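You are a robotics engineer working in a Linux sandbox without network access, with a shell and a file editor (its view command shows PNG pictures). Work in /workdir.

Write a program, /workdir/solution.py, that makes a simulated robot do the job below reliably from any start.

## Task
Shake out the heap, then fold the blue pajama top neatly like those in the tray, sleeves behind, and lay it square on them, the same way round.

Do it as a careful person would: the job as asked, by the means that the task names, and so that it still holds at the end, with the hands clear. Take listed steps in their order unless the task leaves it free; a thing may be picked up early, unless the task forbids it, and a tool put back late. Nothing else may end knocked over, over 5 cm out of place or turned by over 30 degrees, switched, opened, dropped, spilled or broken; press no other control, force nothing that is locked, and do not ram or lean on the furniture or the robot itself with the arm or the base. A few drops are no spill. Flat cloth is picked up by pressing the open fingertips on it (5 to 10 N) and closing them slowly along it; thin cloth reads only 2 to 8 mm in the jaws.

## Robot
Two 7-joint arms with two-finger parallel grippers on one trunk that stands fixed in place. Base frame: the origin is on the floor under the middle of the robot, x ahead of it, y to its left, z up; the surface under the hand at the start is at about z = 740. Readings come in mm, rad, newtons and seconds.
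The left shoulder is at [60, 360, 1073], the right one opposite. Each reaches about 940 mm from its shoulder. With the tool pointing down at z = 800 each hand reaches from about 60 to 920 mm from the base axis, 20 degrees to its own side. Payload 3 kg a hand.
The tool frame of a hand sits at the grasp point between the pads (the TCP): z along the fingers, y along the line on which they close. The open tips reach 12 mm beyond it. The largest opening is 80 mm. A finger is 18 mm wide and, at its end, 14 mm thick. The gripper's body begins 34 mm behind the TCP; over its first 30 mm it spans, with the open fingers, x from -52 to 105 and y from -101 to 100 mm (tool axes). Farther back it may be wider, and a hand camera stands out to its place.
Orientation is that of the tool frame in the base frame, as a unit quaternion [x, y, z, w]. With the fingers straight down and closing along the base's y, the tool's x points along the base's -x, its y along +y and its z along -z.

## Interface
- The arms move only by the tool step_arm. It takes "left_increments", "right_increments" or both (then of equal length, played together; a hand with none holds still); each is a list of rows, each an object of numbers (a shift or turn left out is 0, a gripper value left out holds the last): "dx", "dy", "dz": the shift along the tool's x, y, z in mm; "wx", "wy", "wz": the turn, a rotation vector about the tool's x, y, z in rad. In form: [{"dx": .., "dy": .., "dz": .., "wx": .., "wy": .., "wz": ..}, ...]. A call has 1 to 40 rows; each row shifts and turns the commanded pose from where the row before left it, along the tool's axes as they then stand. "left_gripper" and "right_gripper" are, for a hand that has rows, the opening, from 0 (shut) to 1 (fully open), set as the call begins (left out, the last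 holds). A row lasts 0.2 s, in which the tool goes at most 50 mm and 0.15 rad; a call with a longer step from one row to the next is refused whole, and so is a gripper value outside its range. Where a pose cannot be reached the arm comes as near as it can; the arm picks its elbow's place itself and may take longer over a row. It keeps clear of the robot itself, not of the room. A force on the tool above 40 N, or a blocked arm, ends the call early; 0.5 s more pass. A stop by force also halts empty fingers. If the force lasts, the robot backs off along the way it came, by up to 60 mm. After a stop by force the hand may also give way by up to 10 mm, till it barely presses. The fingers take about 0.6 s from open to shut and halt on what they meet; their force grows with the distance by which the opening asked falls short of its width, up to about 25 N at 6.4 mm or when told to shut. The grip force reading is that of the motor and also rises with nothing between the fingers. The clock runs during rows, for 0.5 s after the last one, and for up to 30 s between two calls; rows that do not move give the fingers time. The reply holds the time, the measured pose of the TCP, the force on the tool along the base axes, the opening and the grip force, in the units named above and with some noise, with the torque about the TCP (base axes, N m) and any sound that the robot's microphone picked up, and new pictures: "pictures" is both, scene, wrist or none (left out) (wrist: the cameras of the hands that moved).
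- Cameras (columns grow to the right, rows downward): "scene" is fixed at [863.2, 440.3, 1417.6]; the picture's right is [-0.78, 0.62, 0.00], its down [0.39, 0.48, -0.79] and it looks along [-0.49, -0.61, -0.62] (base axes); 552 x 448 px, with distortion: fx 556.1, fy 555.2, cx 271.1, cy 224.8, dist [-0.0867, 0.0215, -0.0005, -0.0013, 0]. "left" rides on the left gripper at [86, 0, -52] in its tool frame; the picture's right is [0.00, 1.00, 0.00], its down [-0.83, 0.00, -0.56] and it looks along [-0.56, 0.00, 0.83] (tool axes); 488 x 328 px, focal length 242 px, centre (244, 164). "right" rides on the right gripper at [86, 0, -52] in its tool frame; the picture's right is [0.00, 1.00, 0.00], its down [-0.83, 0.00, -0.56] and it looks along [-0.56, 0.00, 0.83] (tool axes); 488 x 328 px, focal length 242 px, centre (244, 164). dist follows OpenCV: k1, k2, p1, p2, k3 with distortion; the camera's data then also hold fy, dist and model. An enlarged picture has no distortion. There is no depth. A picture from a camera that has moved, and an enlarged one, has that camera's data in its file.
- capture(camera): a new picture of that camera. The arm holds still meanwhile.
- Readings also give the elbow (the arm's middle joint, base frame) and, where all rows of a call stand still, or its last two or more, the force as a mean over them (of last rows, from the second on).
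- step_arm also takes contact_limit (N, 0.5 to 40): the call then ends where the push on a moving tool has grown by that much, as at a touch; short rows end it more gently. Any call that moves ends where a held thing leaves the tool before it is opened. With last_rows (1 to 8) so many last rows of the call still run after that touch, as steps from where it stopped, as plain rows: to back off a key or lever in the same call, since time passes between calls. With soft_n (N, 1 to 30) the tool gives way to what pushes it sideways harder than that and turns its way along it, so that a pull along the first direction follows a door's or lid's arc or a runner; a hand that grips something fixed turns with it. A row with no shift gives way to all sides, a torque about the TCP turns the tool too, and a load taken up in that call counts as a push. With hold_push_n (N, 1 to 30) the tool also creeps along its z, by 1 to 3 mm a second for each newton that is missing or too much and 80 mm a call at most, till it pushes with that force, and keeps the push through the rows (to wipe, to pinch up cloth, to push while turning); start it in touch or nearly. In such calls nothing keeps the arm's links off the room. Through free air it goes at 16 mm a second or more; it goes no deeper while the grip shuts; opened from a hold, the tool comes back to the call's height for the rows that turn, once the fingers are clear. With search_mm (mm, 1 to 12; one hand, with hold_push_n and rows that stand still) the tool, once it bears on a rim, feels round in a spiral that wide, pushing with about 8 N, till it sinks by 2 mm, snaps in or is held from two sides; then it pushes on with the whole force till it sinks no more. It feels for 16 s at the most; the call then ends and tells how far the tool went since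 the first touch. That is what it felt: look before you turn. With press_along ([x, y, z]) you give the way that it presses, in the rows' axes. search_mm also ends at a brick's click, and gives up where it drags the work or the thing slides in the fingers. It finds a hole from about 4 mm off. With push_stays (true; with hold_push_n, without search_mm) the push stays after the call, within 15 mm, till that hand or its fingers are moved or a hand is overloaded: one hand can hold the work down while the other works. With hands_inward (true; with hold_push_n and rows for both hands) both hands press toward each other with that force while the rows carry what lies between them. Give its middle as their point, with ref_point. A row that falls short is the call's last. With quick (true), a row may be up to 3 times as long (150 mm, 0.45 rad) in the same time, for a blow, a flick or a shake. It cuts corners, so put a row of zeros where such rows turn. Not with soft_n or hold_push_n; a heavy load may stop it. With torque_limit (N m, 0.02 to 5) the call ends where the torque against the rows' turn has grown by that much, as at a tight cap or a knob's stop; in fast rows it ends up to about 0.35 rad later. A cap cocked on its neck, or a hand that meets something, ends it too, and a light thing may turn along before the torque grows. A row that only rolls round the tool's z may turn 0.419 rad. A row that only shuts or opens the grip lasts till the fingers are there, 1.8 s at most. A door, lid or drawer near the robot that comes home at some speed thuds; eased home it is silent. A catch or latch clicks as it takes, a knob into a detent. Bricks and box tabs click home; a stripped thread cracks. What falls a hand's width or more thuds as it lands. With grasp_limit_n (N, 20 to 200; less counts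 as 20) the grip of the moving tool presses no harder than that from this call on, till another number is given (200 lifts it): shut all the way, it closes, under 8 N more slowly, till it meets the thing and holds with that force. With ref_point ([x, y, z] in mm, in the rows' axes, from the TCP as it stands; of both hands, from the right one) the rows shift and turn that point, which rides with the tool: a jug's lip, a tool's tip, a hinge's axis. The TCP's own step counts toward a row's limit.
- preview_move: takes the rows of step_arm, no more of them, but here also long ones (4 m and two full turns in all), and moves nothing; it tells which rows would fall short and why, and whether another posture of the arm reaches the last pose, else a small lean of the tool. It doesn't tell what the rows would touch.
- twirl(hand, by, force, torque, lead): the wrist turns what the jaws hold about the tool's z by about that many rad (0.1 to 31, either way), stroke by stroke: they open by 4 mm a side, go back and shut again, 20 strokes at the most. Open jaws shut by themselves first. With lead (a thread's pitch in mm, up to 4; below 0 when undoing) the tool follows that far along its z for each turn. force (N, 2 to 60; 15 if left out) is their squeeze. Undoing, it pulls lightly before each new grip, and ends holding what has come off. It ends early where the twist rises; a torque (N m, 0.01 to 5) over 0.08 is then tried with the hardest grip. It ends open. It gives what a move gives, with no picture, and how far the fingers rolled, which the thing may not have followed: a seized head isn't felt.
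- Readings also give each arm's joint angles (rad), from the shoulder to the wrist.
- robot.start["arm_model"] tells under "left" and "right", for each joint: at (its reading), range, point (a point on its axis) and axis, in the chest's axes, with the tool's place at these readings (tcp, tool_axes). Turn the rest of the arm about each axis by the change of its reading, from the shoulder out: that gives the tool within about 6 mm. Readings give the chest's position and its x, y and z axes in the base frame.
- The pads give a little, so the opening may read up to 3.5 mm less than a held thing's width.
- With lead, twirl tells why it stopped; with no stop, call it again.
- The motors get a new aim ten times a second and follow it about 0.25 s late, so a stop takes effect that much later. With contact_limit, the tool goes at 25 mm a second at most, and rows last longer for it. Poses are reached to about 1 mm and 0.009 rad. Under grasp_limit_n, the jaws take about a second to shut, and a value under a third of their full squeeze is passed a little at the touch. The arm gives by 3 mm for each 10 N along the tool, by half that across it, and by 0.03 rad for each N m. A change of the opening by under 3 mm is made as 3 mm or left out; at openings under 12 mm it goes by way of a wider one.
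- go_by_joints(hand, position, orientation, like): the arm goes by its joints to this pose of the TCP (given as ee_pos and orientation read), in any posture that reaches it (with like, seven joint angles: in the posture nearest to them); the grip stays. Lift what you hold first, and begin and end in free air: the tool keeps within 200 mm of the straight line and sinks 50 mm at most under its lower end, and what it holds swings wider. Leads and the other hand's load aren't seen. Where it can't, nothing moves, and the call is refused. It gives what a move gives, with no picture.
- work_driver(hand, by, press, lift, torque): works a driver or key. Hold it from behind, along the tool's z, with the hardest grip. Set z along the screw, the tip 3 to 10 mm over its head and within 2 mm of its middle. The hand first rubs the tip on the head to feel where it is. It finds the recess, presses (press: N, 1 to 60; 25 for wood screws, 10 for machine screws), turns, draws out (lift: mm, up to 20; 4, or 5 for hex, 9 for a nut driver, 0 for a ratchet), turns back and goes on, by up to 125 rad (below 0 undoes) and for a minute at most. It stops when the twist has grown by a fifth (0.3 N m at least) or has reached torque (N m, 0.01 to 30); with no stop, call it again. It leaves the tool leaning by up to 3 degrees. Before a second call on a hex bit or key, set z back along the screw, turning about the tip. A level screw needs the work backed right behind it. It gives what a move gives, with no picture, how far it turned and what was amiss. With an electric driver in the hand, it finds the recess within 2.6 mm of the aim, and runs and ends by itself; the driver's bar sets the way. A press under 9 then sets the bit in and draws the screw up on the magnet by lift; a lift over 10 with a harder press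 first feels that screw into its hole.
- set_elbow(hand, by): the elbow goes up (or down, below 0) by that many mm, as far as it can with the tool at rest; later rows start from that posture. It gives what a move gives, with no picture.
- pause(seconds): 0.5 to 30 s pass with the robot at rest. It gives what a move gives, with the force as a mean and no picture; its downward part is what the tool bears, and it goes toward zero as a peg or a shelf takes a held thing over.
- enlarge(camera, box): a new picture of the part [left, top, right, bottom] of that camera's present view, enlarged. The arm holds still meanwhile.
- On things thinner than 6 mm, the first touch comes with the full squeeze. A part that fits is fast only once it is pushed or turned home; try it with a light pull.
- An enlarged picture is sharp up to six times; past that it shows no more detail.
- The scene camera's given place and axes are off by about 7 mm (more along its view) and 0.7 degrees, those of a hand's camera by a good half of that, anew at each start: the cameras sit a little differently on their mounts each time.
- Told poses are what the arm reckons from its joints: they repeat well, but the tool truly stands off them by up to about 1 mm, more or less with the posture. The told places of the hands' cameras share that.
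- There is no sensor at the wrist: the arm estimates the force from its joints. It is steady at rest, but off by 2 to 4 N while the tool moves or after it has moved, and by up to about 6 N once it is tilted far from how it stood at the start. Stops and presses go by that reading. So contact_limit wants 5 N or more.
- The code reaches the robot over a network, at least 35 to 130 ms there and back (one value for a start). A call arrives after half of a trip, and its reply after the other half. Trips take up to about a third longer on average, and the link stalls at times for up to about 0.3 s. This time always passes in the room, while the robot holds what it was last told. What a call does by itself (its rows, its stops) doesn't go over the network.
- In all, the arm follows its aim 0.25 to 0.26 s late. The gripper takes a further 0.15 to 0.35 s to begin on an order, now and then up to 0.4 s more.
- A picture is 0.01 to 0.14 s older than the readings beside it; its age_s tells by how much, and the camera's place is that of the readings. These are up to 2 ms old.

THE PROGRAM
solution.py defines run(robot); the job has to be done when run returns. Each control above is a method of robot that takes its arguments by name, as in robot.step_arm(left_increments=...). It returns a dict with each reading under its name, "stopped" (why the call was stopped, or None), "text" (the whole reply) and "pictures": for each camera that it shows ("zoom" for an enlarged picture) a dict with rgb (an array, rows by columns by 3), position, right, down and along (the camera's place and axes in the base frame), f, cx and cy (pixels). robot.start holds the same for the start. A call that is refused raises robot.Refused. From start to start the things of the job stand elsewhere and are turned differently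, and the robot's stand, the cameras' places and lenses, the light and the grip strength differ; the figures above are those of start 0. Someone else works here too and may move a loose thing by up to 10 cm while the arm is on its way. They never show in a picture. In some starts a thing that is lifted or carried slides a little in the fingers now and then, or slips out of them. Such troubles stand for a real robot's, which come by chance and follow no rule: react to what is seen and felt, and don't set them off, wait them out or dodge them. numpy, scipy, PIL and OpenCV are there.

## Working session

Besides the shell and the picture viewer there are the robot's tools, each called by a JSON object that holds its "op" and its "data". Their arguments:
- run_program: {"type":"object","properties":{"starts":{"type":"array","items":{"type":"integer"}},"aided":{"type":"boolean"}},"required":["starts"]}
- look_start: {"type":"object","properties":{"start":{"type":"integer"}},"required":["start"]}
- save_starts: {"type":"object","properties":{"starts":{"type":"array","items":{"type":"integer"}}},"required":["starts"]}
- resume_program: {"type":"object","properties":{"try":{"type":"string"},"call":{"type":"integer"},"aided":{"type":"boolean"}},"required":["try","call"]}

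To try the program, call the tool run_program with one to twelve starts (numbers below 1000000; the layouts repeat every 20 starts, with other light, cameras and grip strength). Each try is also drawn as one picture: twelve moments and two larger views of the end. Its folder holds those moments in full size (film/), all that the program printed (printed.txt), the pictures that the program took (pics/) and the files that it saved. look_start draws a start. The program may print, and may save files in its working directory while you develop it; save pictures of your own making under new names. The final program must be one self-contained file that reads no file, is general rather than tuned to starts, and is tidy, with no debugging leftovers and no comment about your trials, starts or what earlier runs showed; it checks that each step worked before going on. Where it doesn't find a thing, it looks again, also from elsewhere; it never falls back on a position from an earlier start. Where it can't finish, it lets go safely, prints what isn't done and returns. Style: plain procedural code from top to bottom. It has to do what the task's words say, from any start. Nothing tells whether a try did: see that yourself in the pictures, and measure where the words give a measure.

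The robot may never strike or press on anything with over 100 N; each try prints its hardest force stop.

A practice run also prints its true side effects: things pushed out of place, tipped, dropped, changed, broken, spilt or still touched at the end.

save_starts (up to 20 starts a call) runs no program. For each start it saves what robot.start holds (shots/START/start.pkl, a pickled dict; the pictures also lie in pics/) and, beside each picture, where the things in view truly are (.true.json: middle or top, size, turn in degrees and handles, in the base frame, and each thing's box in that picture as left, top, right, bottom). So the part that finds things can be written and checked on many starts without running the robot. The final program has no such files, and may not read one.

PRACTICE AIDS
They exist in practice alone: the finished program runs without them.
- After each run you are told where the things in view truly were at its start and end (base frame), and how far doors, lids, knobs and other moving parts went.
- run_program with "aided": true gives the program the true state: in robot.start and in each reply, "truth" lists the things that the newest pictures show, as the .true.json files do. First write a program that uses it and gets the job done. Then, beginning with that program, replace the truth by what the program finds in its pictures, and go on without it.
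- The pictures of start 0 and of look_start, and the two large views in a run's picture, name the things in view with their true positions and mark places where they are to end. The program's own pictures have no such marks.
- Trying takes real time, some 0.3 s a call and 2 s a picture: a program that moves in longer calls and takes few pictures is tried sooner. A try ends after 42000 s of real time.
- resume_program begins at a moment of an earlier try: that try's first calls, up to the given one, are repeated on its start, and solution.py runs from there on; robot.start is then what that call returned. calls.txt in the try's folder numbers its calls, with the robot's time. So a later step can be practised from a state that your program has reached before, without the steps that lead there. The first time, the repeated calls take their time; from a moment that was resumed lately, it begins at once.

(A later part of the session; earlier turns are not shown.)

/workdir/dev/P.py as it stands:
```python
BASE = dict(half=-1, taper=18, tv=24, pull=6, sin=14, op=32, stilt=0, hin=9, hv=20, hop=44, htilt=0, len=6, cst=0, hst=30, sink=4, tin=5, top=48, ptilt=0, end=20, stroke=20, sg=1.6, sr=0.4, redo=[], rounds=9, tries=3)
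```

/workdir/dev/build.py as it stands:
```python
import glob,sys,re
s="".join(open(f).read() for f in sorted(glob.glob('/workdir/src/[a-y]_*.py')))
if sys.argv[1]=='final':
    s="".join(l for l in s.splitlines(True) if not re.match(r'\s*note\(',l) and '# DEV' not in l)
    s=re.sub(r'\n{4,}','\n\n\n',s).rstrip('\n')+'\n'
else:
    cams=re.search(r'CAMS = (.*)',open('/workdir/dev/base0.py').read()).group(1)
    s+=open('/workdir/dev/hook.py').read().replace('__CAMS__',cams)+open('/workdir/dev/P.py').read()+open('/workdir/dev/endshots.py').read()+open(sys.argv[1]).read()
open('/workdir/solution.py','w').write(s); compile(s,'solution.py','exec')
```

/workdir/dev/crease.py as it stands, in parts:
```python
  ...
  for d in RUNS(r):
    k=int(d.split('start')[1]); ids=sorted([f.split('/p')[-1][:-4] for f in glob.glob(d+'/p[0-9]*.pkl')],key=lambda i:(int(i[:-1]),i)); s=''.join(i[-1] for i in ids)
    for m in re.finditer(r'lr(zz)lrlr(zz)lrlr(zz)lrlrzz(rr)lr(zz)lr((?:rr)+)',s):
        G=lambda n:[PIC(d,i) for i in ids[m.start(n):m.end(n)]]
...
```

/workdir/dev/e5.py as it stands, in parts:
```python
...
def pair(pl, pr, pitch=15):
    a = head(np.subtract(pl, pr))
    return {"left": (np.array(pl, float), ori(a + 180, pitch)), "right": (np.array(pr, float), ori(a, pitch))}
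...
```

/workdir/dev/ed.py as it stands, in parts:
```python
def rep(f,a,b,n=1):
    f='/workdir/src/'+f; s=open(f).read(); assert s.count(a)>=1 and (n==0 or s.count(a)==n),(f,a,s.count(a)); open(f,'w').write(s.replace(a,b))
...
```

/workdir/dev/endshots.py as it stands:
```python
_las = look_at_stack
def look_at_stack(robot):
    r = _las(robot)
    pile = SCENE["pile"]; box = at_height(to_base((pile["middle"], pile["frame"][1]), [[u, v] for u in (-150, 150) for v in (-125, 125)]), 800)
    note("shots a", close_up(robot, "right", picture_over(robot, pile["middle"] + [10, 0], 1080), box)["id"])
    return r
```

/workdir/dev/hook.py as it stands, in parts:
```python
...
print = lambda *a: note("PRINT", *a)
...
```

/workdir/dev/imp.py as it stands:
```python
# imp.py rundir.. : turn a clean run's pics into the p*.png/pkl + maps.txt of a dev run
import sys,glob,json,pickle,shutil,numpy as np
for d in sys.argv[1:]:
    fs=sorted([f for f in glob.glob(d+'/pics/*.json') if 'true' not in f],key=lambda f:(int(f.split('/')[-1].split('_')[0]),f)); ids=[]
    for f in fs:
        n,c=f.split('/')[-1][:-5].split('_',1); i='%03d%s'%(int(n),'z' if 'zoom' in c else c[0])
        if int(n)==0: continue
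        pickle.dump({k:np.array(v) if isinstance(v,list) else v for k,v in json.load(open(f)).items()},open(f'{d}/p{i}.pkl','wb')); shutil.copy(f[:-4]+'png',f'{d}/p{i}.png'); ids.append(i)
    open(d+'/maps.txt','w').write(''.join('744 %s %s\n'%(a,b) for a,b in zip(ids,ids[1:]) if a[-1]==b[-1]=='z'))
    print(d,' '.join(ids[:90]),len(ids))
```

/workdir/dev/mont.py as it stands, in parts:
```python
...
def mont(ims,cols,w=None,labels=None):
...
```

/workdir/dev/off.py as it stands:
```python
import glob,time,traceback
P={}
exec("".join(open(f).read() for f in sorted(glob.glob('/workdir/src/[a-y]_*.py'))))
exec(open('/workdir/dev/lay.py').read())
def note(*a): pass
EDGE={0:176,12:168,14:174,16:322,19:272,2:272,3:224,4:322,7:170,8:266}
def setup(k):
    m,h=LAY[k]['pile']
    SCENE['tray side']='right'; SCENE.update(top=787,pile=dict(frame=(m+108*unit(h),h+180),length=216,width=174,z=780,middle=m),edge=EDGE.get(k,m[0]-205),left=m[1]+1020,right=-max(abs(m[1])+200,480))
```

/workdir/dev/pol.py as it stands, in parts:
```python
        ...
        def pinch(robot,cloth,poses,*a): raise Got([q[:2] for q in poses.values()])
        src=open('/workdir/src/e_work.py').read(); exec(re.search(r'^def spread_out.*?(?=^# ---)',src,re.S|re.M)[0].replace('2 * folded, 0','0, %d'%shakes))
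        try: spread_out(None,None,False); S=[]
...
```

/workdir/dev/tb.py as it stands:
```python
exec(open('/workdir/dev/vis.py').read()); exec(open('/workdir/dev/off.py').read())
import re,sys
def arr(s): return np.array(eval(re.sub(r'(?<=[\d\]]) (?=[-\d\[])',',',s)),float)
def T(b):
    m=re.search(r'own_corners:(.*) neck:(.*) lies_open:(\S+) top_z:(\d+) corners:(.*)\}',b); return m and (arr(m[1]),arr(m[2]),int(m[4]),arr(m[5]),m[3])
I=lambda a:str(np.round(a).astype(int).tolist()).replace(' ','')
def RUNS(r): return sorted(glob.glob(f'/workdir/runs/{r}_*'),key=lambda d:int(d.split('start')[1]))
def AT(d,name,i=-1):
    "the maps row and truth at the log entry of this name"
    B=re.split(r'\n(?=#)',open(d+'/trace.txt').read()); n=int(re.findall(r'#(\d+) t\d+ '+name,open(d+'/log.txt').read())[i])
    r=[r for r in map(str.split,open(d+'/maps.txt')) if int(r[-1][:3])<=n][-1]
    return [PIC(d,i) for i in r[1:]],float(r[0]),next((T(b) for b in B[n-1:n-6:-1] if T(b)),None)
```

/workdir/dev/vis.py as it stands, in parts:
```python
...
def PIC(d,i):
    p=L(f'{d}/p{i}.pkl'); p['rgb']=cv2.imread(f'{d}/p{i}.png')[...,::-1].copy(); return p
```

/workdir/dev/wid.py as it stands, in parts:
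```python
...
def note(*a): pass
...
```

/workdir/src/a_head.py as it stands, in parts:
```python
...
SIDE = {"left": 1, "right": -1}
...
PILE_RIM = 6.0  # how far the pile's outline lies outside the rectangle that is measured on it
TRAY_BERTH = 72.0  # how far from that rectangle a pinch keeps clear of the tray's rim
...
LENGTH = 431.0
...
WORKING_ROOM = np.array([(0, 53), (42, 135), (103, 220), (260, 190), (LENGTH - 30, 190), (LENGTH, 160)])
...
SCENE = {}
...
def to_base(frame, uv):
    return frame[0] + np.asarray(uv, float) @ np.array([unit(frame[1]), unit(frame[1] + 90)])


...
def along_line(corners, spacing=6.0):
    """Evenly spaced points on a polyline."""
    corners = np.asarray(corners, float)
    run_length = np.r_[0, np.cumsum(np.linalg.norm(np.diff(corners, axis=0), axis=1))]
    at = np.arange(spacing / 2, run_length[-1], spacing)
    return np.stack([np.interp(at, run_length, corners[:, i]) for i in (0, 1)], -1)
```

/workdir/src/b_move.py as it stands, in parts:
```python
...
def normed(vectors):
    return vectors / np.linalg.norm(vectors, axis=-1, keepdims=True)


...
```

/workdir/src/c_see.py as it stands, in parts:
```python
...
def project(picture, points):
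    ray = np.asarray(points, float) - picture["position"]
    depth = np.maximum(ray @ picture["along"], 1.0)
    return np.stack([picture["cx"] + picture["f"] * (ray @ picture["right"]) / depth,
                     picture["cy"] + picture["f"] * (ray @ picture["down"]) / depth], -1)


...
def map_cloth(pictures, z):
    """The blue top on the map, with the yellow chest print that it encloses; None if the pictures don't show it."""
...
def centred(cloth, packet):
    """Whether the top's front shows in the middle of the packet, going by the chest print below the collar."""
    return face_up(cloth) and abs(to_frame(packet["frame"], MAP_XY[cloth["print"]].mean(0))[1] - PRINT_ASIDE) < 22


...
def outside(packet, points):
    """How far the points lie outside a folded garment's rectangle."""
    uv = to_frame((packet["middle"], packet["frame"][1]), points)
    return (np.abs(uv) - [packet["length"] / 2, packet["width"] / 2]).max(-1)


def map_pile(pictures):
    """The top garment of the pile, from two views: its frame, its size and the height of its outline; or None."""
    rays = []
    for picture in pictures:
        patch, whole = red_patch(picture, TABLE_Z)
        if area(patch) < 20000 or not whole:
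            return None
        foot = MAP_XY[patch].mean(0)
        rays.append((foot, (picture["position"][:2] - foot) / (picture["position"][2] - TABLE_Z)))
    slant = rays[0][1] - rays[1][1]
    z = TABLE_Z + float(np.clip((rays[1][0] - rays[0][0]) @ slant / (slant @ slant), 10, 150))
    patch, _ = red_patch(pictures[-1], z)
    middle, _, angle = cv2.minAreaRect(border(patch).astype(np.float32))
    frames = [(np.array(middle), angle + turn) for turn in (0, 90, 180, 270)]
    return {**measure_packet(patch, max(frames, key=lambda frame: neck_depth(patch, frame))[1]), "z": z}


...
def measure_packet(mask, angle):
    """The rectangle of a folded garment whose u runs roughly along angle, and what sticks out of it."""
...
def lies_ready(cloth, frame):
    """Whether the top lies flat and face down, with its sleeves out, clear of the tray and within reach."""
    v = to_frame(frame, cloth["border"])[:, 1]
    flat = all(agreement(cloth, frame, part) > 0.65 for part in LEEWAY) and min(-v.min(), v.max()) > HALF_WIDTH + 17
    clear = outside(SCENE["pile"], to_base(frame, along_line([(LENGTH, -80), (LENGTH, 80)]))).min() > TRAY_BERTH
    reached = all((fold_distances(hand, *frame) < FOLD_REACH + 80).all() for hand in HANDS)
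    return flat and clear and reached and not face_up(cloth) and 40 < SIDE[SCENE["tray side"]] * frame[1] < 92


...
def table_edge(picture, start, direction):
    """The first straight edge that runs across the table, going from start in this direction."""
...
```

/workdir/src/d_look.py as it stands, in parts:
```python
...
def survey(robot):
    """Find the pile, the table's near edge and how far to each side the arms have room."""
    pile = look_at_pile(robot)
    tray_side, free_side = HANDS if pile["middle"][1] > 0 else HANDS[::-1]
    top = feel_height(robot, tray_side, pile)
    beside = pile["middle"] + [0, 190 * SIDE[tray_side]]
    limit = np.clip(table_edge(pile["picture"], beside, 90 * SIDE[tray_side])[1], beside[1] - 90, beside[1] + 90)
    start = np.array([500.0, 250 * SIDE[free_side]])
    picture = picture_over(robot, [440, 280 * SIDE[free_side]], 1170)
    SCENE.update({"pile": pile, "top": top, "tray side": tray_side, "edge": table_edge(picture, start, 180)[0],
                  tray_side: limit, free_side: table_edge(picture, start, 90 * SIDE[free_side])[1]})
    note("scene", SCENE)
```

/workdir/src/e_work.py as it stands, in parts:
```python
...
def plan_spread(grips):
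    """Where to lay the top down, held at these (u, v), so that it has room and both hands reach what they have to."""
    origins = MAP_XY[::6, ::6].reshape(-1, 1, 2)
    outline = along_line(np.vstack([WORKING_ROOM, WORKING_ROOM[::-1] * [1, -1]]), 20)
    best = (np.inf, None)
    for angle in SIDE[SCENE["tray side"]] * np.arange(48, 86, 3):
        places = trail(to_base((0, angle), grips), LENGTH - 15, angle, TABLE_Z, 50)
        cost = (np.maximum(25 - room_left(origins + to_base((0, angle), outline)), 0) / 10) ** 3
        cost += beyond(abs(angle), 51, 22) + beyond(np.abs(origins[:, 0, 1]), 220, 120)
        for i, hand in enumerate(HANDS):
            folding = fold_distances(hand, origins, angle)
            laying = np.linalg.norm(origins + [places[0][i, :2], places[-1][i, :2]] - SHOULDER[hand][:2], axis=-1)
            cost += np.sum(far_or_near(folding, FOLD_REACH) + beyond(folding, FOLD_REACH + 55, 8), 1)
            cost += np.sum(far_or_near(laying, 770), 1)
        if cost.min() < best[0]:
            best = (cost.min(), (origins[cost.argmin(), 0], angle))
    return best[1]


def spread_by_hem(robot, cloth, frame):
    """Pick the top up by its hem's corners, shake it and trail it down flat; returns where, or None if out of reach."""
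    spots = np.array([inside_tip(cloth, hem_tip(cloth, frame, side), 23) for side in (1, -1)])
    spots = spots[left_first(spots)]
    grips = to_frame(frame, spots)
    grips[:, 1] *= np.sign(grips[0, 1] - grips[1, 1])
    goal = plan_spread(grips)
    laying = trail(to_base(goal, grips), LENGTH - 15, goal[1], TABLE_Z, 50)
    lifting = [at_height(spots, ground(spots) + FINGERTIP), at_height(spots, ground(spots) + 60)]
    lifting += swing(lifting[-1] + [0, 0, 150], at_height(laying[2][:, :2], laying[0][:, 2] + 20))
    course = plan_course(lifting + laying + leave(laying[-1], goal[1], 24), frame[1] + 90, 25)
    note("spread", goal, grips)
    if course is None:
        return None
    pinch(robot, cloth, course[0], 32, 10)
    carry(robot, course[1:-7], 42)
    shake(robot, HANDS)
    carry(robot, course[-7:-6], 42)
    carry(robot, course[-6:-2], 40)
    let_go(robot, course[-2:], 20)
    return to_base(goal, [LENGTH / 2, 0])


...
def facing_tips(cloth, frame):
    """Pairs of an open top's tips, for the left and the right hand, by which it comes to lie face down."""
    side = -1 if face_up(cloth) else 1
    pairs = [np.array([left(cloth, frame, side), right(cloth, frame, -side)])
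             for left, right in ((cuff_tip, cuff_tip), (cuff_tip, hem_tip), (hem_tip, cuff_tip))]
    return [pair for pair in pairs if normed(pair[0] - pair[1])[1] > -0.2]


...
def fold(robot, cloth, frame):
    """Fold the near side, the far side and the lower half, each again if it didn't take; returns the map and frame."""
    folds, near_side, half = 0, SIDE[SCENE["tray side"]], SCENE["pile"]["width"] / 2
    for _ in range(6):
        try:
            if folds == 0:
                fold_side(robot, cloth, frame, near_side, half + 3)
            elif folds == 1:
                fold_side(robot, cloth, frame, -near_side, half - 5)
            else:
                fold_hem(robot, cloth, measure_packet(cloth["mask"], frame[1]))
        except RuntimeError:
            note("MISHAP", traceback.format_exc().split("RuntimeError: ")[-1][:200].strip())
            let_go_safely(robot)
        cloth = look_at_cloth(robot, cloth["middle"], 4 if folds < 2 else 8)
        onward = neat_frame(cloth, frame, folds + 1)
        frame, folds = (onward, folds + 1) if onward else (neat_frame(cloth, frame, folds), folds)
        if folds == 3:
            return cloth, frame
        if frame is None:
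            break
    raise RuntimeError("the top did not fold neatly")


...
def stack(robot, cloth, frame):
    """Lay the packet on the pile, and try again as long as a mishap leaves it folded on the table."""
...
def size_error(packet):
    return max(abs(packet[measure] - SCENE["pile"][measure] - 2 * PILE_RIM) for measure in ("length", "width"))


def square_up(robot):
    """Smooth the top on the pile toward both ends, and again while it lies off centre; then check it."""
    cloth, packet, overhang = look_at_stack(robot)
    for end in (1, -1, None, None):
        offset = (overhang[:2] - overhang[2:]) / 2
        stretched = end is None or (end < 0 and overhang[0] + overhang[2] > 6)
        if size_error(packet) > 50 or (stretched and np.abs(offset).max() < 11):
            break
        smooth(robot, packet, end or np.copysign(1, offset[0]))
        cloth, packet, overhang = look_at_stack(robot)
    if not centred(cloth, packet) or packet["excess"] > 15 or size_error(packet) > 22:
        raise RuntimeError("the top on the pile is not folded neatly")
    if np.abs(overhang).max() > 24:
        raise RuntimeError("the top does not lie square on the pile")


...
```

View /tmp/m.png

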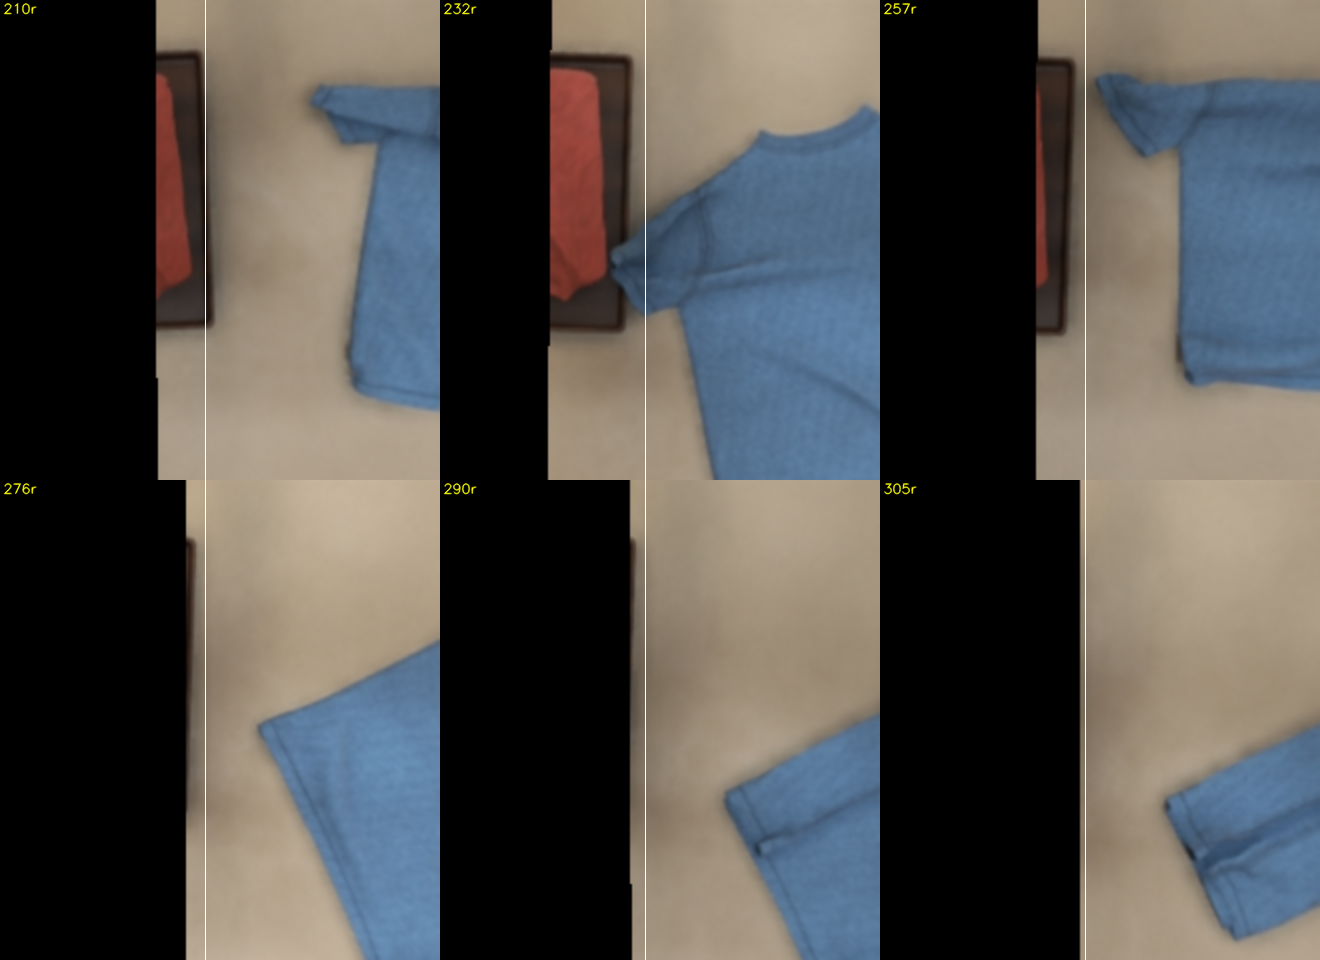

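```bash
cd /workdir && cp -r src dev/src_032 && cat dev/ed.py && cat > /tmp/t.py <<'EOF'
exec(open('/workdir/dev/tb.py').read())
for r in ('020','023','025','031','032'):
  o=[]
  for d in RUNS(r):
    try: log=open(d+'/log.txt').read()
    except: continue
    s=re.search(r'pile:\{frame:\[(\[.*?\]) (\S+)\] middle:(\[.*?\]) length:(\d+) width:(\d+)',log)
    if not s: continue
    pile=dict(frame=(arr(s[1]),float(s[2])),middle=arr(s[3]),length=float(s[4]),width=float(s[5]))
    o.append(d.split('start')[1]+I([outside(pile,arr(m)[:,:2]).min() for m in re.findall(r'plan \S+ \[\d+ \d+\] (\[\[.*\]\])\n#\d+ t\d+ spread',log)]))
  print(r,*o)
EOF
python3 /tmp/t.py
```

```text
def rep(f,a,b,n=1):
    f='/workdir/src/'+f; s=open(f).read(); assert s.count(a)>=1 and (n==0 or s.count(a)==n),(f,a,s.count(a)); open(f,'w').write(s.replace(a,b))
def fn(f,name,new):
    import re
    f='/workdir/src/'+f; s=open(f).read(); m=re.search(r'^def %s\(.*?(?=^def |^# ---|\Z)'%name,s,re.S|re.M); assert m,name
    open(f,'w').write(s[:m.start()]+(new.strip('\n')+'\n\n\n' if new.strip() else '')+s[m.end():])
020
023 100[204,390] 101[147] 102[150] 103[242] 107[215,220,156] 108[274] 109[207] 112[209] 114[259] 117[169] 119[173,197] 128[276]
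025 202[157] 203[251] 204[208] 205[139] 206[187,177] 207[159,105,71,200,109] 208[279] 210[184] 213[181] 214[259] 216[183] 218[157]
031 301[113,192,86,113,205,80,100,239,74,200,448,223,179,109,109] 303[226,158,332] 304[218,193,270,408,228,297] 307[211,218,308] 308[279,258,373,205,283] 310[191,148,125,404,188] 312[190,102,388,76,270,188] 315[167,208,335] 316[196,179,229,159,195,189,240,175,214] 317[149,119,208,71,148] 319[120,150,204,58,210,125] 328[278,492,272,234,215,411,214]
032 400[165] 401[164,121,179,132,262,114] 402[157,127] 404[204,162] 405[125] 408[277,253,262,514,274,243,272] 409[213,187] 411[106,111,166,173] 413[174,148,184,382,185,168,165,133,194] 416[188,412,152,417] 417[160,127] 419[163,352,185,166]
```

```bash
cd /workdir && cat > /tmp/e.py <<'EOF'
exec(open('/workdir/dev/ed.py').read())
rep('e_work.py','''    outline = along_line(np.vstack([WORKING_ROOM, WORKING_ROOM[::-1] * [1, -1]]), 20)
''','''    outline = np.vstack([along_line([*WORKING_ROOM, *WORKING_ROOM[::-1] * [1, -1]], 20), grips + [20, 0]])
''')
rep('e_work.py','''    note("spread", goal, grips)
    if course is None:
''','''    note("spread", goal, grips)
    if course is None or not clear_of_tray(spots):
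''')
rep('e_work.py','''    return [pair for pair in pairs if normed(pair[0] - pair[1])[1] > -0.2]''','''    return [pair for pair in pairs if normed(pair[0] - pair[1])[1] > -0.2 and clear_of_tray(pair)]''')
rep('c_see.py','''    clear = outside(SCENE["pile"], to_base(frame, along_line([(LENGTH, -80), (LENGTH, 80)]))).min() > TRAY_BERTH
''','''    clear = clear_of_tray(to_base(frame, along_line([(LENGTH, -80), (LENGTH, 80)])))
''')
rep('c_see.py','''def map_pile(pictures):''','''def clear_of_tray(points):
    return outside(SCENE["pile"], points).min() > TRAY_BERTH


def map_pile(pictures):''')
rep('e_work.py','''    folds, near_side, half = 0, SIDE[SCENE["tray side"]], SCENE["pile"]["width"] / 2
''','''    folds, near_side, half = 0, SIDE[SCENE["tray side"]], SCENE["fold width"] / 2
''')
rep('d_look.py','''    SCENE.update({"pile": pile, "top": top, "tray side": tray_side, "edge": table_edge(picture, start, 180)[0],
                  tray_side: limit, free_side: table_edge(picture, start, 90 * SIDE[free_side])[1]})''','''    SCENE.update({"pile": pile, "top": top, "fold width": pile["width"], "tray side": tray_side, tray_side: limit,
                  free_side: table_edge(picture, start, 90 * SIDE[free_side])[1],
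                  "edge": table_edge(picture, start, 180)[0]})''')
rep('e_work.py','''    if not centred(cloth, packet) or packet["excess"] > 15 or size_error(packet) > 22:
''','''    if size_error(packet) < 50:  # should it have to be folded again, the creases make up for this width
        SCENE["fold width"] += (SCENE["pile"]["width"] + PILE_RIM - packet["width"]) / 2
    if not centred(cloth, packet) or packet["excess"] > 15 or size_error(packet) > 22:
''')
EOF
python3 /tmp/e.py && cat dev/reh.sh && timeout 560 bash dev/reh.sh 2>&1 | tail -30 | cut -c1-200
```

```text
export OMP_NUM_THREADS=1 OPENBLAS_NUM_THREADS=1
python3 /workdir/dev/reh.py ${1:-0,1,2,3,4,5,6,7,8,9} > /tmp/o1 2>&1 & python3 /workdir/dev/reh.py ${2:-10,11,12,13,14,15,16,17,18,19} > /tmp/o2 2>&1; wait; cat /tmp/o1 /tmp/o2 | sed -E 's/\|survey wall-?[0-9]+ //; s/(clear[4-9]|joint1[01])( |$)/ /g; s/\|[a-z0-9-]+( [12]\.[0-9]@[0-9,]+)? ( |$)//g'
0 [360. 256.] -48  
1 [456. 400.] -66  |f2 3.1@0,24  |stack 3.0@0,24  wall-9 elb99
2 [420. 280.] -57  |f-2 3.1@0,10  sw-38 
3 [372. 244.] -54  |heap clear3 |f-2 3.0@0,11  
4 [528. 340.] -75  |f2 2.9@0,28 clear-6 q482 |stack 3.2@0,24 clear3
5 [432. 280.] -60  |spread tray10 |f-2 3.1@0,10  
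6 [432. 280.] -60  |f-2 3.1@0,10  
7 [360. 244.] -54  |heap clear3 |stack 3.5@13,5  joint7
8 [408. 256.] -54  |f-2 3.1@0,10  
9 [360. 244.] -51   
10 [408. 268.] -54  |heap clear3 |f-2 3.1@0,10  |stack clear3
11 [372. 292.] -51  |heap clear3 
12 [360. 244.] -54  |stack 2.4@0,7 clear2 
13 [372. 244.] -54  |spread clear3 |f-2 3.0@0,11  
14 [360. 232.] -54  |heap clear3 |f-2 3.1@0,11   
15 [528. 352.] -75  |f2 2.9@0,28 clear-6 |stack 3.2@0,24  
16 [528. 340.] -75  |f2 2.9@0,28 clear-10 q482 |stack 3.3@0,24 
17 [480. 364.] -69  |f-2 3.1@6,28  wall5
18 [384. 292.] -54  
19 [468. 424.] -69  elb113 |f-2 4.3@0,28  |stack 3.2@0,24  elb113 |end wall4 elb109
```

```bash
cd /workdir && python3 dev/build.py final && awk 'length>121{print FILENAME": "FNR": "length}' solution.py; wc -l solution.py; grep -n "note\|traceback\|DEV\|open(" solution.py; cat > dev/lint.py <<'EOF'
import ast,re,builtins,collections
s=open('/workdir/solution.py').read(); t=ast.parse(s)
top={}
for n in t.body:
    if isinstance(n,ast.FunctionDef): top[n.name]=n
    elif isinstance(n,ast.Assign):
        for x in ast.walk(n.targets[0]):
            if isinstance(x,ast.Name): top[x.id]=n
    elif isinstance(n,(ast.Import,ast.ImportFrom)):
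        for a in n.names: top[a.asname or a.name]=n
loads=collections.Counter(x.id for x in ast.walk(t) if isinstance(x,ast.Name) and isinstance(x.ctx,ast.Load))
print('unused top:',[k for k in top if not loads[k]])
for f in t.body:
    if isinstance(f,ast.FunctionDef):
        st={x.id for x in ast.walk(f) if isinstance(x,ast.Name) and isinstance(x.ctx,ast.Store)}|{a.arg for x in ast.walk(f) if isinstance(x,ast.arguments) for a in x.args+x.kwonlyargs+[y for y in (x.vararg,x.kwarg) if y]}|{x.name for x in ast.walk(f) if isinstance(x,(ast.FunctionDef,ast.ExceptHandler)) and x is not f and x.name}
        ld={x.id for x in ast.walk(f) if isinstance(x,ast.Name) and isinstance(x.ctx,ast.Load)}
        if st-ld-{'_'}: print(f.name,'unused',st-ld-{'_'})
        if ld-st-set(top)-set(dir(builtins)): print(f.name,'undefined',ld-st-set(top)-set(dir(builtins)))
        if st&set(top): print(f.name,'shadows',st&set(top))
EOF
python3 dev/lint.py
```

```text
1158 solution.py
unused top: ['run']
```

{"op": "run_program", "data": {"starts": [6000,6001,6002,6003,6004,6005,6006,6007,6008,6009,6010,6011]}}

```text
start 6000: the program ran to its end; ended at 265 s after 163 calls; force stops 0; side effects: none; picture: runs/033_start6000/film.png
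truly, at the start (base frame, mm): blue pajama top middle [562.0, 17.0, 772.0], its own corners (two of the hem, then the upper outer ends) [[484.0, 33.0, 741.0], [557.0, 22.0, 741.0], [585.0, -91.0, 741.0], [528.0, 106.0, 741.0]], the middle of its top edge [638.0, -26.0, 745.0], 20% lying open; folded red pajama top middle [398.0, -373.0, 776.0], turned -61.0 degrees; folded yellow pajama top middle [401.0, -384.0, 755.0], turned -63.0 degrees; valet tray middle [400.0, -378.0, 747.0], turned -62.0 degrees
truly, at the end (base frame, mm): blue pajama top middle [394.0, -375.0, 801.0], its own corners (two of the hem, then the upper outer ends) [[453.0, -299.0, 788.0], [495.0, -396.0, 789.0], [416.0, -410.0, 806.0], [401.0, -329.0, 807.0]], the middle of its top edge [496.0, -320.0, 788.0], 28% lying open; folded red pajama top middle [398.0, -373.0, 776.0], turned -61.0 degrees
The top is folded and lies on the pile.

start 6001: the program ran to its end; ended at 280 s after 188 calls; force stops 0; side effects: none; picture: runs/033_start6001/film.png
truly, at the start (base frame, mm): blue pajama top middle [662.0, 170.0, 772.0], its own corners (two of the hem, then the upper outer ends) [[583.0, 176.0, 741.0], [656.0, 174.0, 741.0], [697.0, 65.0, 741.0], [619.0, 254.0, 741.0]], the middle of its top edge [742.0, 135.0, 745.0], 20% lying open; folded red pajama top middle [434.0, -210.0, 776.0], turned -86.0 degrees; folded yellow pajama top middle [436.0, -217.0, 755.0], turned -89.0 degrees; valet tray middle [433.0, -215.0, 747.0], turned -88.0 degrees
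truly, at the end (base frame, mm): blue pajama top middle [426.0, -211.0, 800.0], its own corners (two of the hem, then the upper outer ends) [[525.0, -169.0, 793.0], [523.0, -233.0, 806.0], [447.0, -264.0, 797.0], [437.0, -184.0, 800.0]], the middle of its top edge [533.0, -208.0, 792.0], 25% lying open; folded red pajama top middle [434.0, -210.0, 776.0], turned -86.0 degrees; folded yellow pajama top middle [436.0, -217.0, 755.0], turned -89.0 degrees
The top is folded and lies on the pile.

start 6002: the program ran to its end; ended at 259 s after 163 calls; force stops 0; side effects: none; picture: runs/033_start6002/film.png
truly, at the start (base frame, mm): blue pajama top middle [642.0, -27.0, 772.0], its own corners (two of the hem, then the upper outer ends) [[564.0, -41.0, 741.0], [635.0, -24.0, 741.0], [703.0, -118.0, 741.0], [577.0, 43.0, 741.0]], the middle of its top edge [728.0, -39.0, 745.0], 20% lying open; folded red pajama top middle [465.0, -348.0, 776.0], turned -82.0 degrees; folded yellow pajama top middle [467.0, -351.0, 755.0], turned -85.0 degrees; valet tray middle [465.0, -353.0, 747.0], turned -83.0 degrees
truly, at the end (base frame, mm): blue pajama top middle [461.0, -353.0, 799.0], its own corners (two of the hem, then the upper outer ends) [[554.0, -290.0, 791.0], [564.0, -364.0, 794.0], [499.0, -410.0, 796.0], [475.0, -320.0, 798.0]], the middle of its top edge [573.0, -343.0, 790.0], 26% lying open; folded red pajama top middle [465.0, -348.0, 776.0], turned -82.0 degrees; folded yellow pajama top middle [467.0, -351.0, 755.0], turned -85.0 degrees; valet tray middle [465.0, -353.0, 747.0], turned -83.0 degrees
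The top is folded and lies on the pile.

start 6003: the program ran to its end; ended at 249 s after 166 calls; force stops 0; side effects: none; picture: runs/033_start6003/film.png
truly, at the start (base frame, mm): blue pajama top middle [686.0, -84.0, 772.0], its own corners (two of the hem, then the upper outer ends) [[609.0, -66.0, 741.0], [681.0, -79.0, 741.0], [707.0, -192.0, 741.0], [655.0, 5.0, 741.0]], the middle of its top edge [761.0, -129.0, 745.0], 20% lying open; folded red pajama top middle [436.0, -448.0, 776.0], turned -90.0 degrees; valet tray middle [435.0, -453.0, 747.0], turned -91.0 degrees
truly, at the end (base frame, mm): blue pajama top middle [431.0, -452.0, 800.0], its own corners (two of the hem, then the upper outer ends) [[520.0, -429.0, 791.0], [521.0, -501.0, 791.0], [446.0, -500.0, 799.0], [451.0, -422.0, 803.0]], the middle of its top edge [545.0, -449.0, 788.0], 28% lying open
The top is folded and lies on the pile.

start 6004: the program ran to its end; ended at 255 s after 166 calls; force stops 0; side effects: none; picture: runs/033_start6004/film.png
truly, at the start (base frame, mm): blue pajama top middle [694.0, 4.0, 772.0], its own corners (two of the hem, then the upper outer ends) [[616.0, -8.0, 741.0], [687.0, 7.0, 741.0], [753.0, -89.0, 741.0], [632.0, 76.0, 741.0]], the middle of its top edge [780.0, -10.0, 745.0], 20% lying open; folded red pajama top middle [532.0, -364.0, 776.0], turned -107.0 degrees; folded yellow pajama top middle [527.0, -371.0, 755.0], turned -110.0 degrees; valet tray middle [529.0, -368.0, 747.0], turned -108.0 degrees
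truly, at the end (base frame, mm): blue pajama top middle [519.0, -361.0, 799.0], its own corners (two of the hem, then the upper outer ends) [[610.0, -369.0, 794.0], [580.0, -441.0, 791.0], [536.0, -421.0, 796.0], [548.0, -326.0, 799.0]], the middle of its top edge [634.0, -391.0, 788.0], 28% lying open; folded red pajama top middle [532.0, -363.0, 776.0], turned -107.0 degrees; folded yellow pajama top middle [527.0, -371.0, 755.0], turned -110.0 degrees; valet tray middle [529.0, -368.0, 747.0], turned -108.0 degrees
The top is folded and lies on the pile.

start 6005: the program ran to its end; ended at 236 s after 149 calls; force stops 0; side effects: none; picture: runs/033_start6005/film.png
truly, at the start (base frame, mm): blue pajama top middle [623.0, -36.0, 772.0], its own corners (two of the hem, then the upper outer ends) [[544.0, -41.0, 741.0], [616.0, -32.0, 741.0], [673.0, -134.0, 741.0], [567.0, 41.0, 741.0]], the middle of its top edge [707.0, -58.0, 745.0], 21% lying open; folded red pajama top middle [477.0, -355.0, 776.0], turned -68.0 degrees; folded yellow pajama top middle [480.0, -362.0, 755.0], turned -71.0 degrees; valet tray middle [478.0, -360.0, 747.0], turned -70.0 degrees
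truly, at the end (base frame, mm): blue pajama top middle [466.0, -362.0, 801.0], its own corners (two of the hem, then the upper outer ends) [[540.0, -294.0, 791.0], [552.0, -385.0, 800.0], [499.0, -372.0, 800.0], [467.0, -313.0, 807.0]], the middle of its top edge [571.0, -318.0, 788.0], 28% lying open; folded red pajama top middle [477.0, -355.0, 776.0], turned -68.0 degrees; folded yellow pajama top middle [480.0, -362.0, 755.0], turned -71.0 degrees; valet tray middle [478.0, -360.0, 747.0], turned -70.0 degrees
The top is folded and lies on the pile.

start 6006: the program ran to its end; ended at 258 s after 165 calls; force stops 0; side effects: none; picture: runs/033_start6006/film.png
truly, at the start (base frame, mm): blue pajama top middle [651.0, 21.0, 772.0], its own corners (two of the hem, then the upper outer ends) [[576.0, 47.0, 741.0], [646.0, 27.0, 741.0], [660.0, -89.0, 741.0], [629.0, 113.0, 741.0]], the middle of its top edge [721.0, -31.0, 745.0], 21% lying open; folded red pajama top middle [475.0, -322.0, 776.0], turned -95.0 degrees; folded yellow pajama top middle [473.0, -335.0, 755.0], turned -97.0 degrees; valet tray middle [473.0, -327.0, 747.0], turned -96.0 degrees
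truly, at the end (base frame, mm): blue pajama top middle [469.0, -320.0, 800.0], its own corners (two of the hem, then the upper outer ends) [[580.0, -302.0, 791.0], [563.0, -381.0, 791.0], [470.0, -360.0, 801.0], [490.0, -283.0, 796.0]], the middle of its top edge [576.0, -327.0, 791.0], 26% lying open; folded red pajama top middle [475.0, -322.0, 776.0], turned -95.0 degrees; folded yellow pajama top middle [473.0, -335.0, 755.0], turned -97.0 degrees; valet tray middle [473.0, -327.0, 747.0], turned -96.0 degrees
The top is folded and lies on the pile.

start 6007: the program ran to its end; ended at 261 s after 168 calls; force stops 0; side effects: none; picture: runs/033_start6007/film.png
truly, at the start (base frame, mm): blue pajama top middle [651.0, -122.0, 772.0], its own corners (two of the hem, then the upper outer ends) [[577.0, -94.0, 741.0], [647.0, -116.0, 741.0], [657.0, -232.0, 741.0], [632.0, -29.0, 741.0]], the middle of its top edge [719.0, -176.0, 745.0], 20% lying open; folded red pajama top middle [382.0, -351.0, 776.0], turned -106.0 degrees; folded yellow pajama top middle [378.0, -358.0, 755.0], turned -109.0 degrees; valet tray middle [380.0, -355.0, 747.0], turned -107.0 degrees
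truly, at the end (base frame, mm): blue pajama top middle [379.0, -355.0, 800.0], its own corners (two of the hem, then the upper outer ends) [[497.0, -328.0, 789.0], [452.0, -401.0, 801.0], [381.0, -437.0, 797.0], [430.0, -339.0, 798.0]], the middle of its top edge [478.0, -405.0, 788.0], 27% lying open; folded red pajama top middle [383.0, -350.0, 776.0], turned -106.0 degrees
The top is folded and lies on the pile.

start 6008: the program ran to its end; ended at 310 s after 217 calls; force stops 0; side effects: none; picture: runs/033_start6008/film.png
truly, at the start (base frame, mm): blue pajama top middle [704.0, -213.0, 772.0], its own corners (two of the hem, then the upper outer ends) [[625.0, -205.0, 741.0], [698.0, -209.0, 741.0], [738.0, -319.0, 741.0], [662.0, -129.0, 741.0]], the middle of its top edge [784.0, -249.0, 745.0], 21% lying open; folded red pajama top middle [476.0, -488.0, 776.0], turned -92.0 degrees; folded yellow pajama top middle [475.0, -499.0, 755.0], turned -94.0 degrees; valet tray middle [475.0, -493.0, 747.0], turned -93.0 degrees
truly, at the end (base frame, mm): blue pajama top middle [460.0, -492.0, 799.0], its own corners (two of the hem, then the upper outer ends) [[556.0, -460.0, 791.0], [543.0, -524.0, 792.0], [470.0, -552.0, 800.0], [483.0, -470.0, 798.0]], the middle of its top edge [579.0, -494.0, 788.0], 27% lying open
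The top is folded and lies on the pile.

start 6009: the program ran to its end; ended at 255 s after 166 calls; force stops 0; side effects: none; picture: runs/033_start6009/film.png
truly, at the start (base frame, mm): blue pajama top middle [664.0, 26.0, 772.0], its own corners (two of the hem, then the upper outer ends) [[590.0, -2.0, 741.0], [657.0, 27.0, 741.0], [740.0, -54.0, 741.0], [589.0, 83.0, 741.0]], the middle of its top edge [751.0, 28.0, 745.0], 21% lying open; folded red pajama top middle [445.0, -349.0, 776.0], turned -105.0 degrees; valet tray middle [442.0, -354.0, 747.0], turned -106.0 degrees
truly, at the end (base frame, mm): blue pajama top middle [439.0, -353.0, 800.0], its own corners (two of the hem, then the upper outer ends) [[571.0, -313.0, 795.0], [517.0, -408.0, 795.0], [456.0, -412.0, 799.0], [468.0, -317.0, 803.0]], the middle of its top edge [538.0, -383.0, 788.0], 26% lying open; folded red pajama top middle [445.0, -349.0, 776.0], turned -105.0 degrees; folded yellow pajama top middle [441.0, -358.0, 755.0], turned -108.0 degrees
The top is folded and lies on the pile.

start 6010: the program ran to its end; ended at 242 s after 151 calls; force stops 0; side effects: none; picture: runs/033_start6010/film.png
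truly, at the start (base frame, mm): blue pajama top middle [648.0, 53.0, 772.0], its own corners (two of the hem, then the upper outer ends) [[577.0, 17.0, 741.0], [640.0, 53.0, 741.0], [733.0, -18.0, 741.0], [567.0, 101.0, 741.0]], the middle of its top edge [734.0, 65.0, 745.0], 20% lying open; folded red pajama top middle [531.0, -363.0, 776.0], turned -100.0 degrees; folded yellow pajama top middle [528.0, -376.0, 755.0], turned -103.0 degrees; valet tray middle [529.0, -368.0, 747.0], turned -101.0 degrees
truly, at the end (base frame, mm): blue pajama top middle [524.0, -370.0, 802.0], its own corners (two of the hem, then the upper outer ends) [[598.0, -358.0, 801.0], [567.0, -429.0, 788.0], [557.0, -448.0, 809.0], [543.0, -358.0, 809.0]], the middle of its top edge [638.0, -400.0, 787.0], 27% lying open; folded red pajama top middle [531.0, -363.0, 776.0], turned -100.0 degrees; folded yellow pajama top middle [528.0, -376.0, 755.0], turned -103.0 degrees; valet tray middle [529.0, -368.0, 747.0], turned -101.0 degrees
The top is folded and lies on the pile.

start 6011: the program ran to its end; ended at 262 s after 164 calls; force stops 0; side effects: none; picture: runs/033_start6011/film.png
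truly, at the start (base frame, mm): blue pajama top middle [679.0, 74.0, 772.0], its own corners (two of the hem, then the upper outer ends) [[600.0, 87.0, 741.0], [673.0, 79.0, 741.0], [707.0, -32.0, 741.0], [641.0, 161.0, 741.0]], the middle of its top edge [756.0, 35.0, 745.0], 21% lying open; folded red pajama top middle [437.0, -301.0, 776.0], turned -91.0 degrees; folded yellow pajama top middle [435.0, -311.0, 755.0], turned -93.0 degrees; valet tray middle [435.0, -306.0, 747.0], turned -92.0 degrees
truly, at the end (base frame, mm): blue pajama top middle [427.0, -299.0, 800.0], its own corners (two of the hem, then the upper outer ends) [[527.0, -258.0, 794.0], [507.0, -365.0, 798.0], [455.0, -325.0, 796.0], [444.0, -265.0, 801.0]], the middle of its top edge [539.0, -300.0, 788.0], 27% lying open; folded red pajama top middle [437.0, -301.0, 776.0], turned -91.0 degrees; folded yellow pajama top middle [435.0, -311.0, 755.0], turned -93.0 degrees; valet tray middle [435.0, -306.0, 747.0], turned -92.0 degrees
The top is folded and lies on the pile.
```

```bash
cd /workdir && cp solution.py dev/solution_033.py && cp -r src dev/src_033 && python3 dev/fin.py 033 | cut -c1-200 && python3 dev/imp.py runs/033_* >/dev/null && python3 dev/cl.py 033 | cut -c1-260
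```

```text
6000 222x176 box[225,189] excess 8 fill 0.95 turn 3 print 3180 edges[-3,-1,-2,0]
6001 219x174 box[220,180] excess 3 fill 0.97 turn 2 print 3088 edges[-1,0,-4,-9]
6002 229x180 box[232,196] excess 10 fill 0.96 turn 1 print 3640 edges[4,-1,-1,8]
6003 231x180 box[235,199] excess 10 fill 0.97 turn -1 print 3072 edges[10,4,-4,6]
6004 234x181 box[237,193] excess 7 fill 0.93 turn -0 print 3064 edges[8,-6,1,10]
6005 237x189 box[239,204] excess 10 fill 0.94 turn -1 print 3276 edges[-2,4,12,11]
6006 228x181 box[231,192] excess 6 fill 0.96 turn 1 print 3068 edges[-1,7,3,-4]
6007 234x181 box[238,195] excess 10 fill 0.92 turn 2 print 3360 edges[14,0,-8,7]
6008 238x175 box[240,190] excess 9 fill 0.97 turn 1 print 2940 edges[1,-3,10,5]
6009 228x185 box[234,200] excess 9 fill 0.95 turn 3 print 3244 edges[-1,0,1,10]
6010 229x176 box[232,183] excess 4 fill 0.97 turn -4 print 3000 edges[5,-14,-1,10]
6011 231x174 box[233,195] excess 11 fill 0.98 turn 2 print 3516 edges[3,9,3,-4]

6000 pile 215x174 z773 table 208x154 =221x176/7 p-3[4,8,-9,-5] =226x178/7 p-1[1,8,0,-3] =226x178/10 p-1[5,5,-2,1]
6001 pile 213x173 z776 table 215x173 =214x172/7 p2[0,3,-5,-6] =218x174/5 p3[-5,3,4,-6] =219x175/4 p4[-2,2,0,-5]
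6002 pile 214x174 z787 table 214x172 =221x178/7 p3[7,-9,-9,14] =225x179/10 p4[1,-4,3,19] =228x179/8 p3[7,-2,-2,8]
6003 pile 215x174 z779 table 209x169 =223x180/9 p-3[9,1,-11,9] =227x178/13 p-2[1,3,1,9] =233x182/9 p-2[10,3,-1,7]
6004 pile 214x174 z783 table 215x153 =224x174/10 p-3[2,-5,-2,9] =221x175/9 p-4[-9,-7,8,9] =232x180/6 p-6[4,-2,4,7]
6005 pile 217x175 z778 table 214x174 =233x189/10 p-6[11,4,-4,14] =237x189/10 p-4[2,4,9,14]
6006 pile 215x173 z779 table 221x184 =226x182/10 p-6[-2,14,4,-1] =226x180/8 p-4[-9,17,10,-5] =228x181/6 p-2[1,4,4,3]
6007 pile 217x176 z781 table 215x168 =229x183/6 p4[14,3,-13,3] =228x180/11 p5[2,3,1,9] =234x181/10 p5[10,1,-3,7]
6008 pile 215x173 z776 table 211x168 =229x176/7 p-3[4,-7,1,13] =232x175/10 p-3[-6,-6,18,17] =240x176/11 p-2[4,2,12,7]
6009 pile 215x174 z782 table 220x176 =220x184/10 p0[0,8,-7,7] =231x184/12 p-2[-2,8,4,7] =228x185/9 p-1[2,6,0,7]
6010 pile 214x173 z777 table 212x164 =220x177/4 p-6[7,-9,-11,6] =229x176/4 p-5[8,-5,1,8]
6011 pile 215x173 z780 table 217x170 =220x182/7 p-5[-2,12,-3,-3] =219x179/11 p-0[-14,12,10,-3] =231x174/11 p-1[2,8,4,1]
```

View /workdir/dev/fin_033.png

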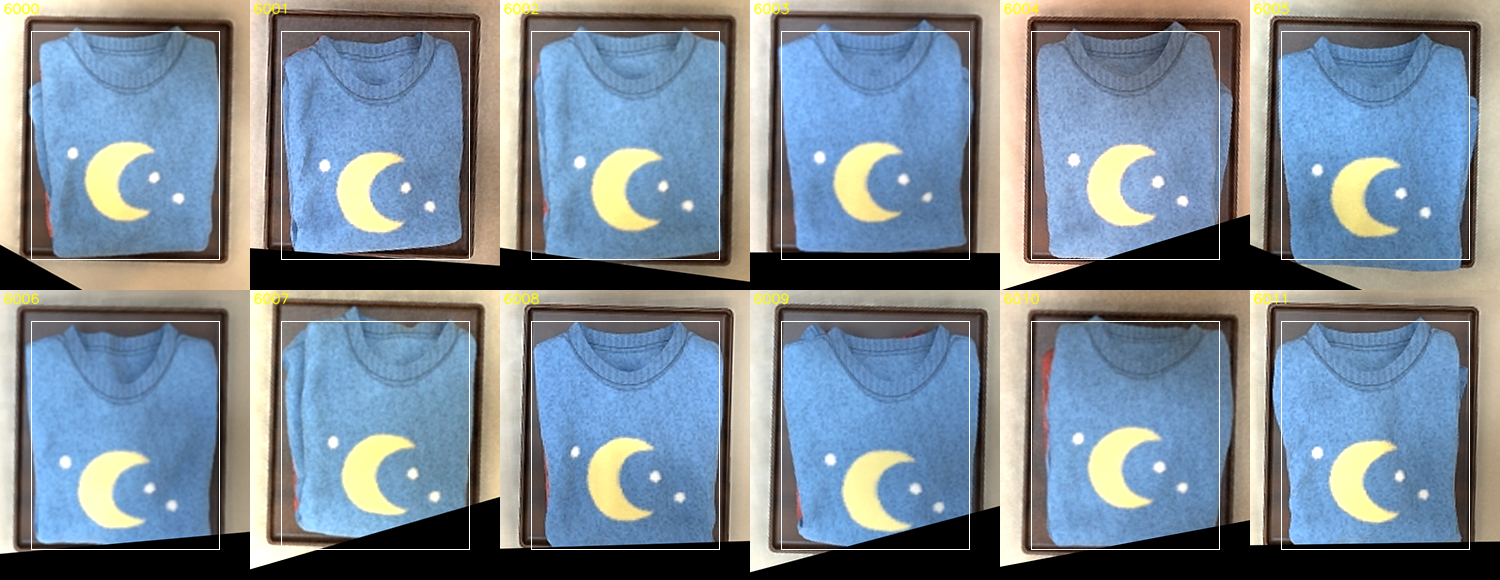

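```bash
cd /workdir && cat > dev/seq.py <<'EOF'
# seq.py run start.. : strip, packet and each look at the stack, for clean runs
exec(open('/workdir/dev/tb.py').read()); ims=[];labs=[]
def cut(p,f,z):
    XY=to_base(f,np.stack(np.meshgrid(np.arange(-145,155.),np.arange(-125,125.),indexing='ij'),-1)); q=project(p,np.dstack([XY,np.full(XY.shape[:2],z)])).astype(np.float32)
    im=cv2.remap(p['rgb'],q[...,0],q[...,1],cv2.INTER_CUBIC)[...,::-1]; return np.clip(im*(200/np.median(im[80:220,60:180,0])),0,255).astype(np.uint8).copy()
for d in RUNS(sys.argv[1]):
    k=int(d.split('start')[1])
    if str(k) not in sys.argv[2:]: continue
    ids=sorted([f.split('/p')[-1][:-4] for f in glob.glob(d+'/p[0-9]*.pkl')],key=lambda i:(int(i[:-1]),i)); s=''.join(i[-1] for i in ids)
    for m in re.finditer(r'(zz)lrlrzz(rr)lr(zz)lr((?:rr)+)',s):
        G=lambda n:[PIC(d,i) for i in ids[m.start(n):m.end(n)]]
        pile=map_pile(G(2)); pk=measure_packet(map_cloth(G(3),748)['mask'],-60); f=(pk['middle'],pk['frame'][1])
        row=[cut(G(1)[0],f,744)[:,::-1].copy(),cut(G(3)[0],f,748)[:,::-1].copy()]
        ps=G(4); row+=[cut(p,(pile['middle'],pile['frame'][1]),800) for p in (ps[0],ps[1],ps[-2],ps[-1])]
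        ims+=row; labs+=['%d %s'%(k,n) for n in ('strip','packet','first a','first b','last a','last b')]
cv2.imwrite('/tmp/m.png',mont(ims,6,None,labs))
EOF
python3 dev/seq.py 033 6000 6004 6005 6007
```

```text
(no output)
```

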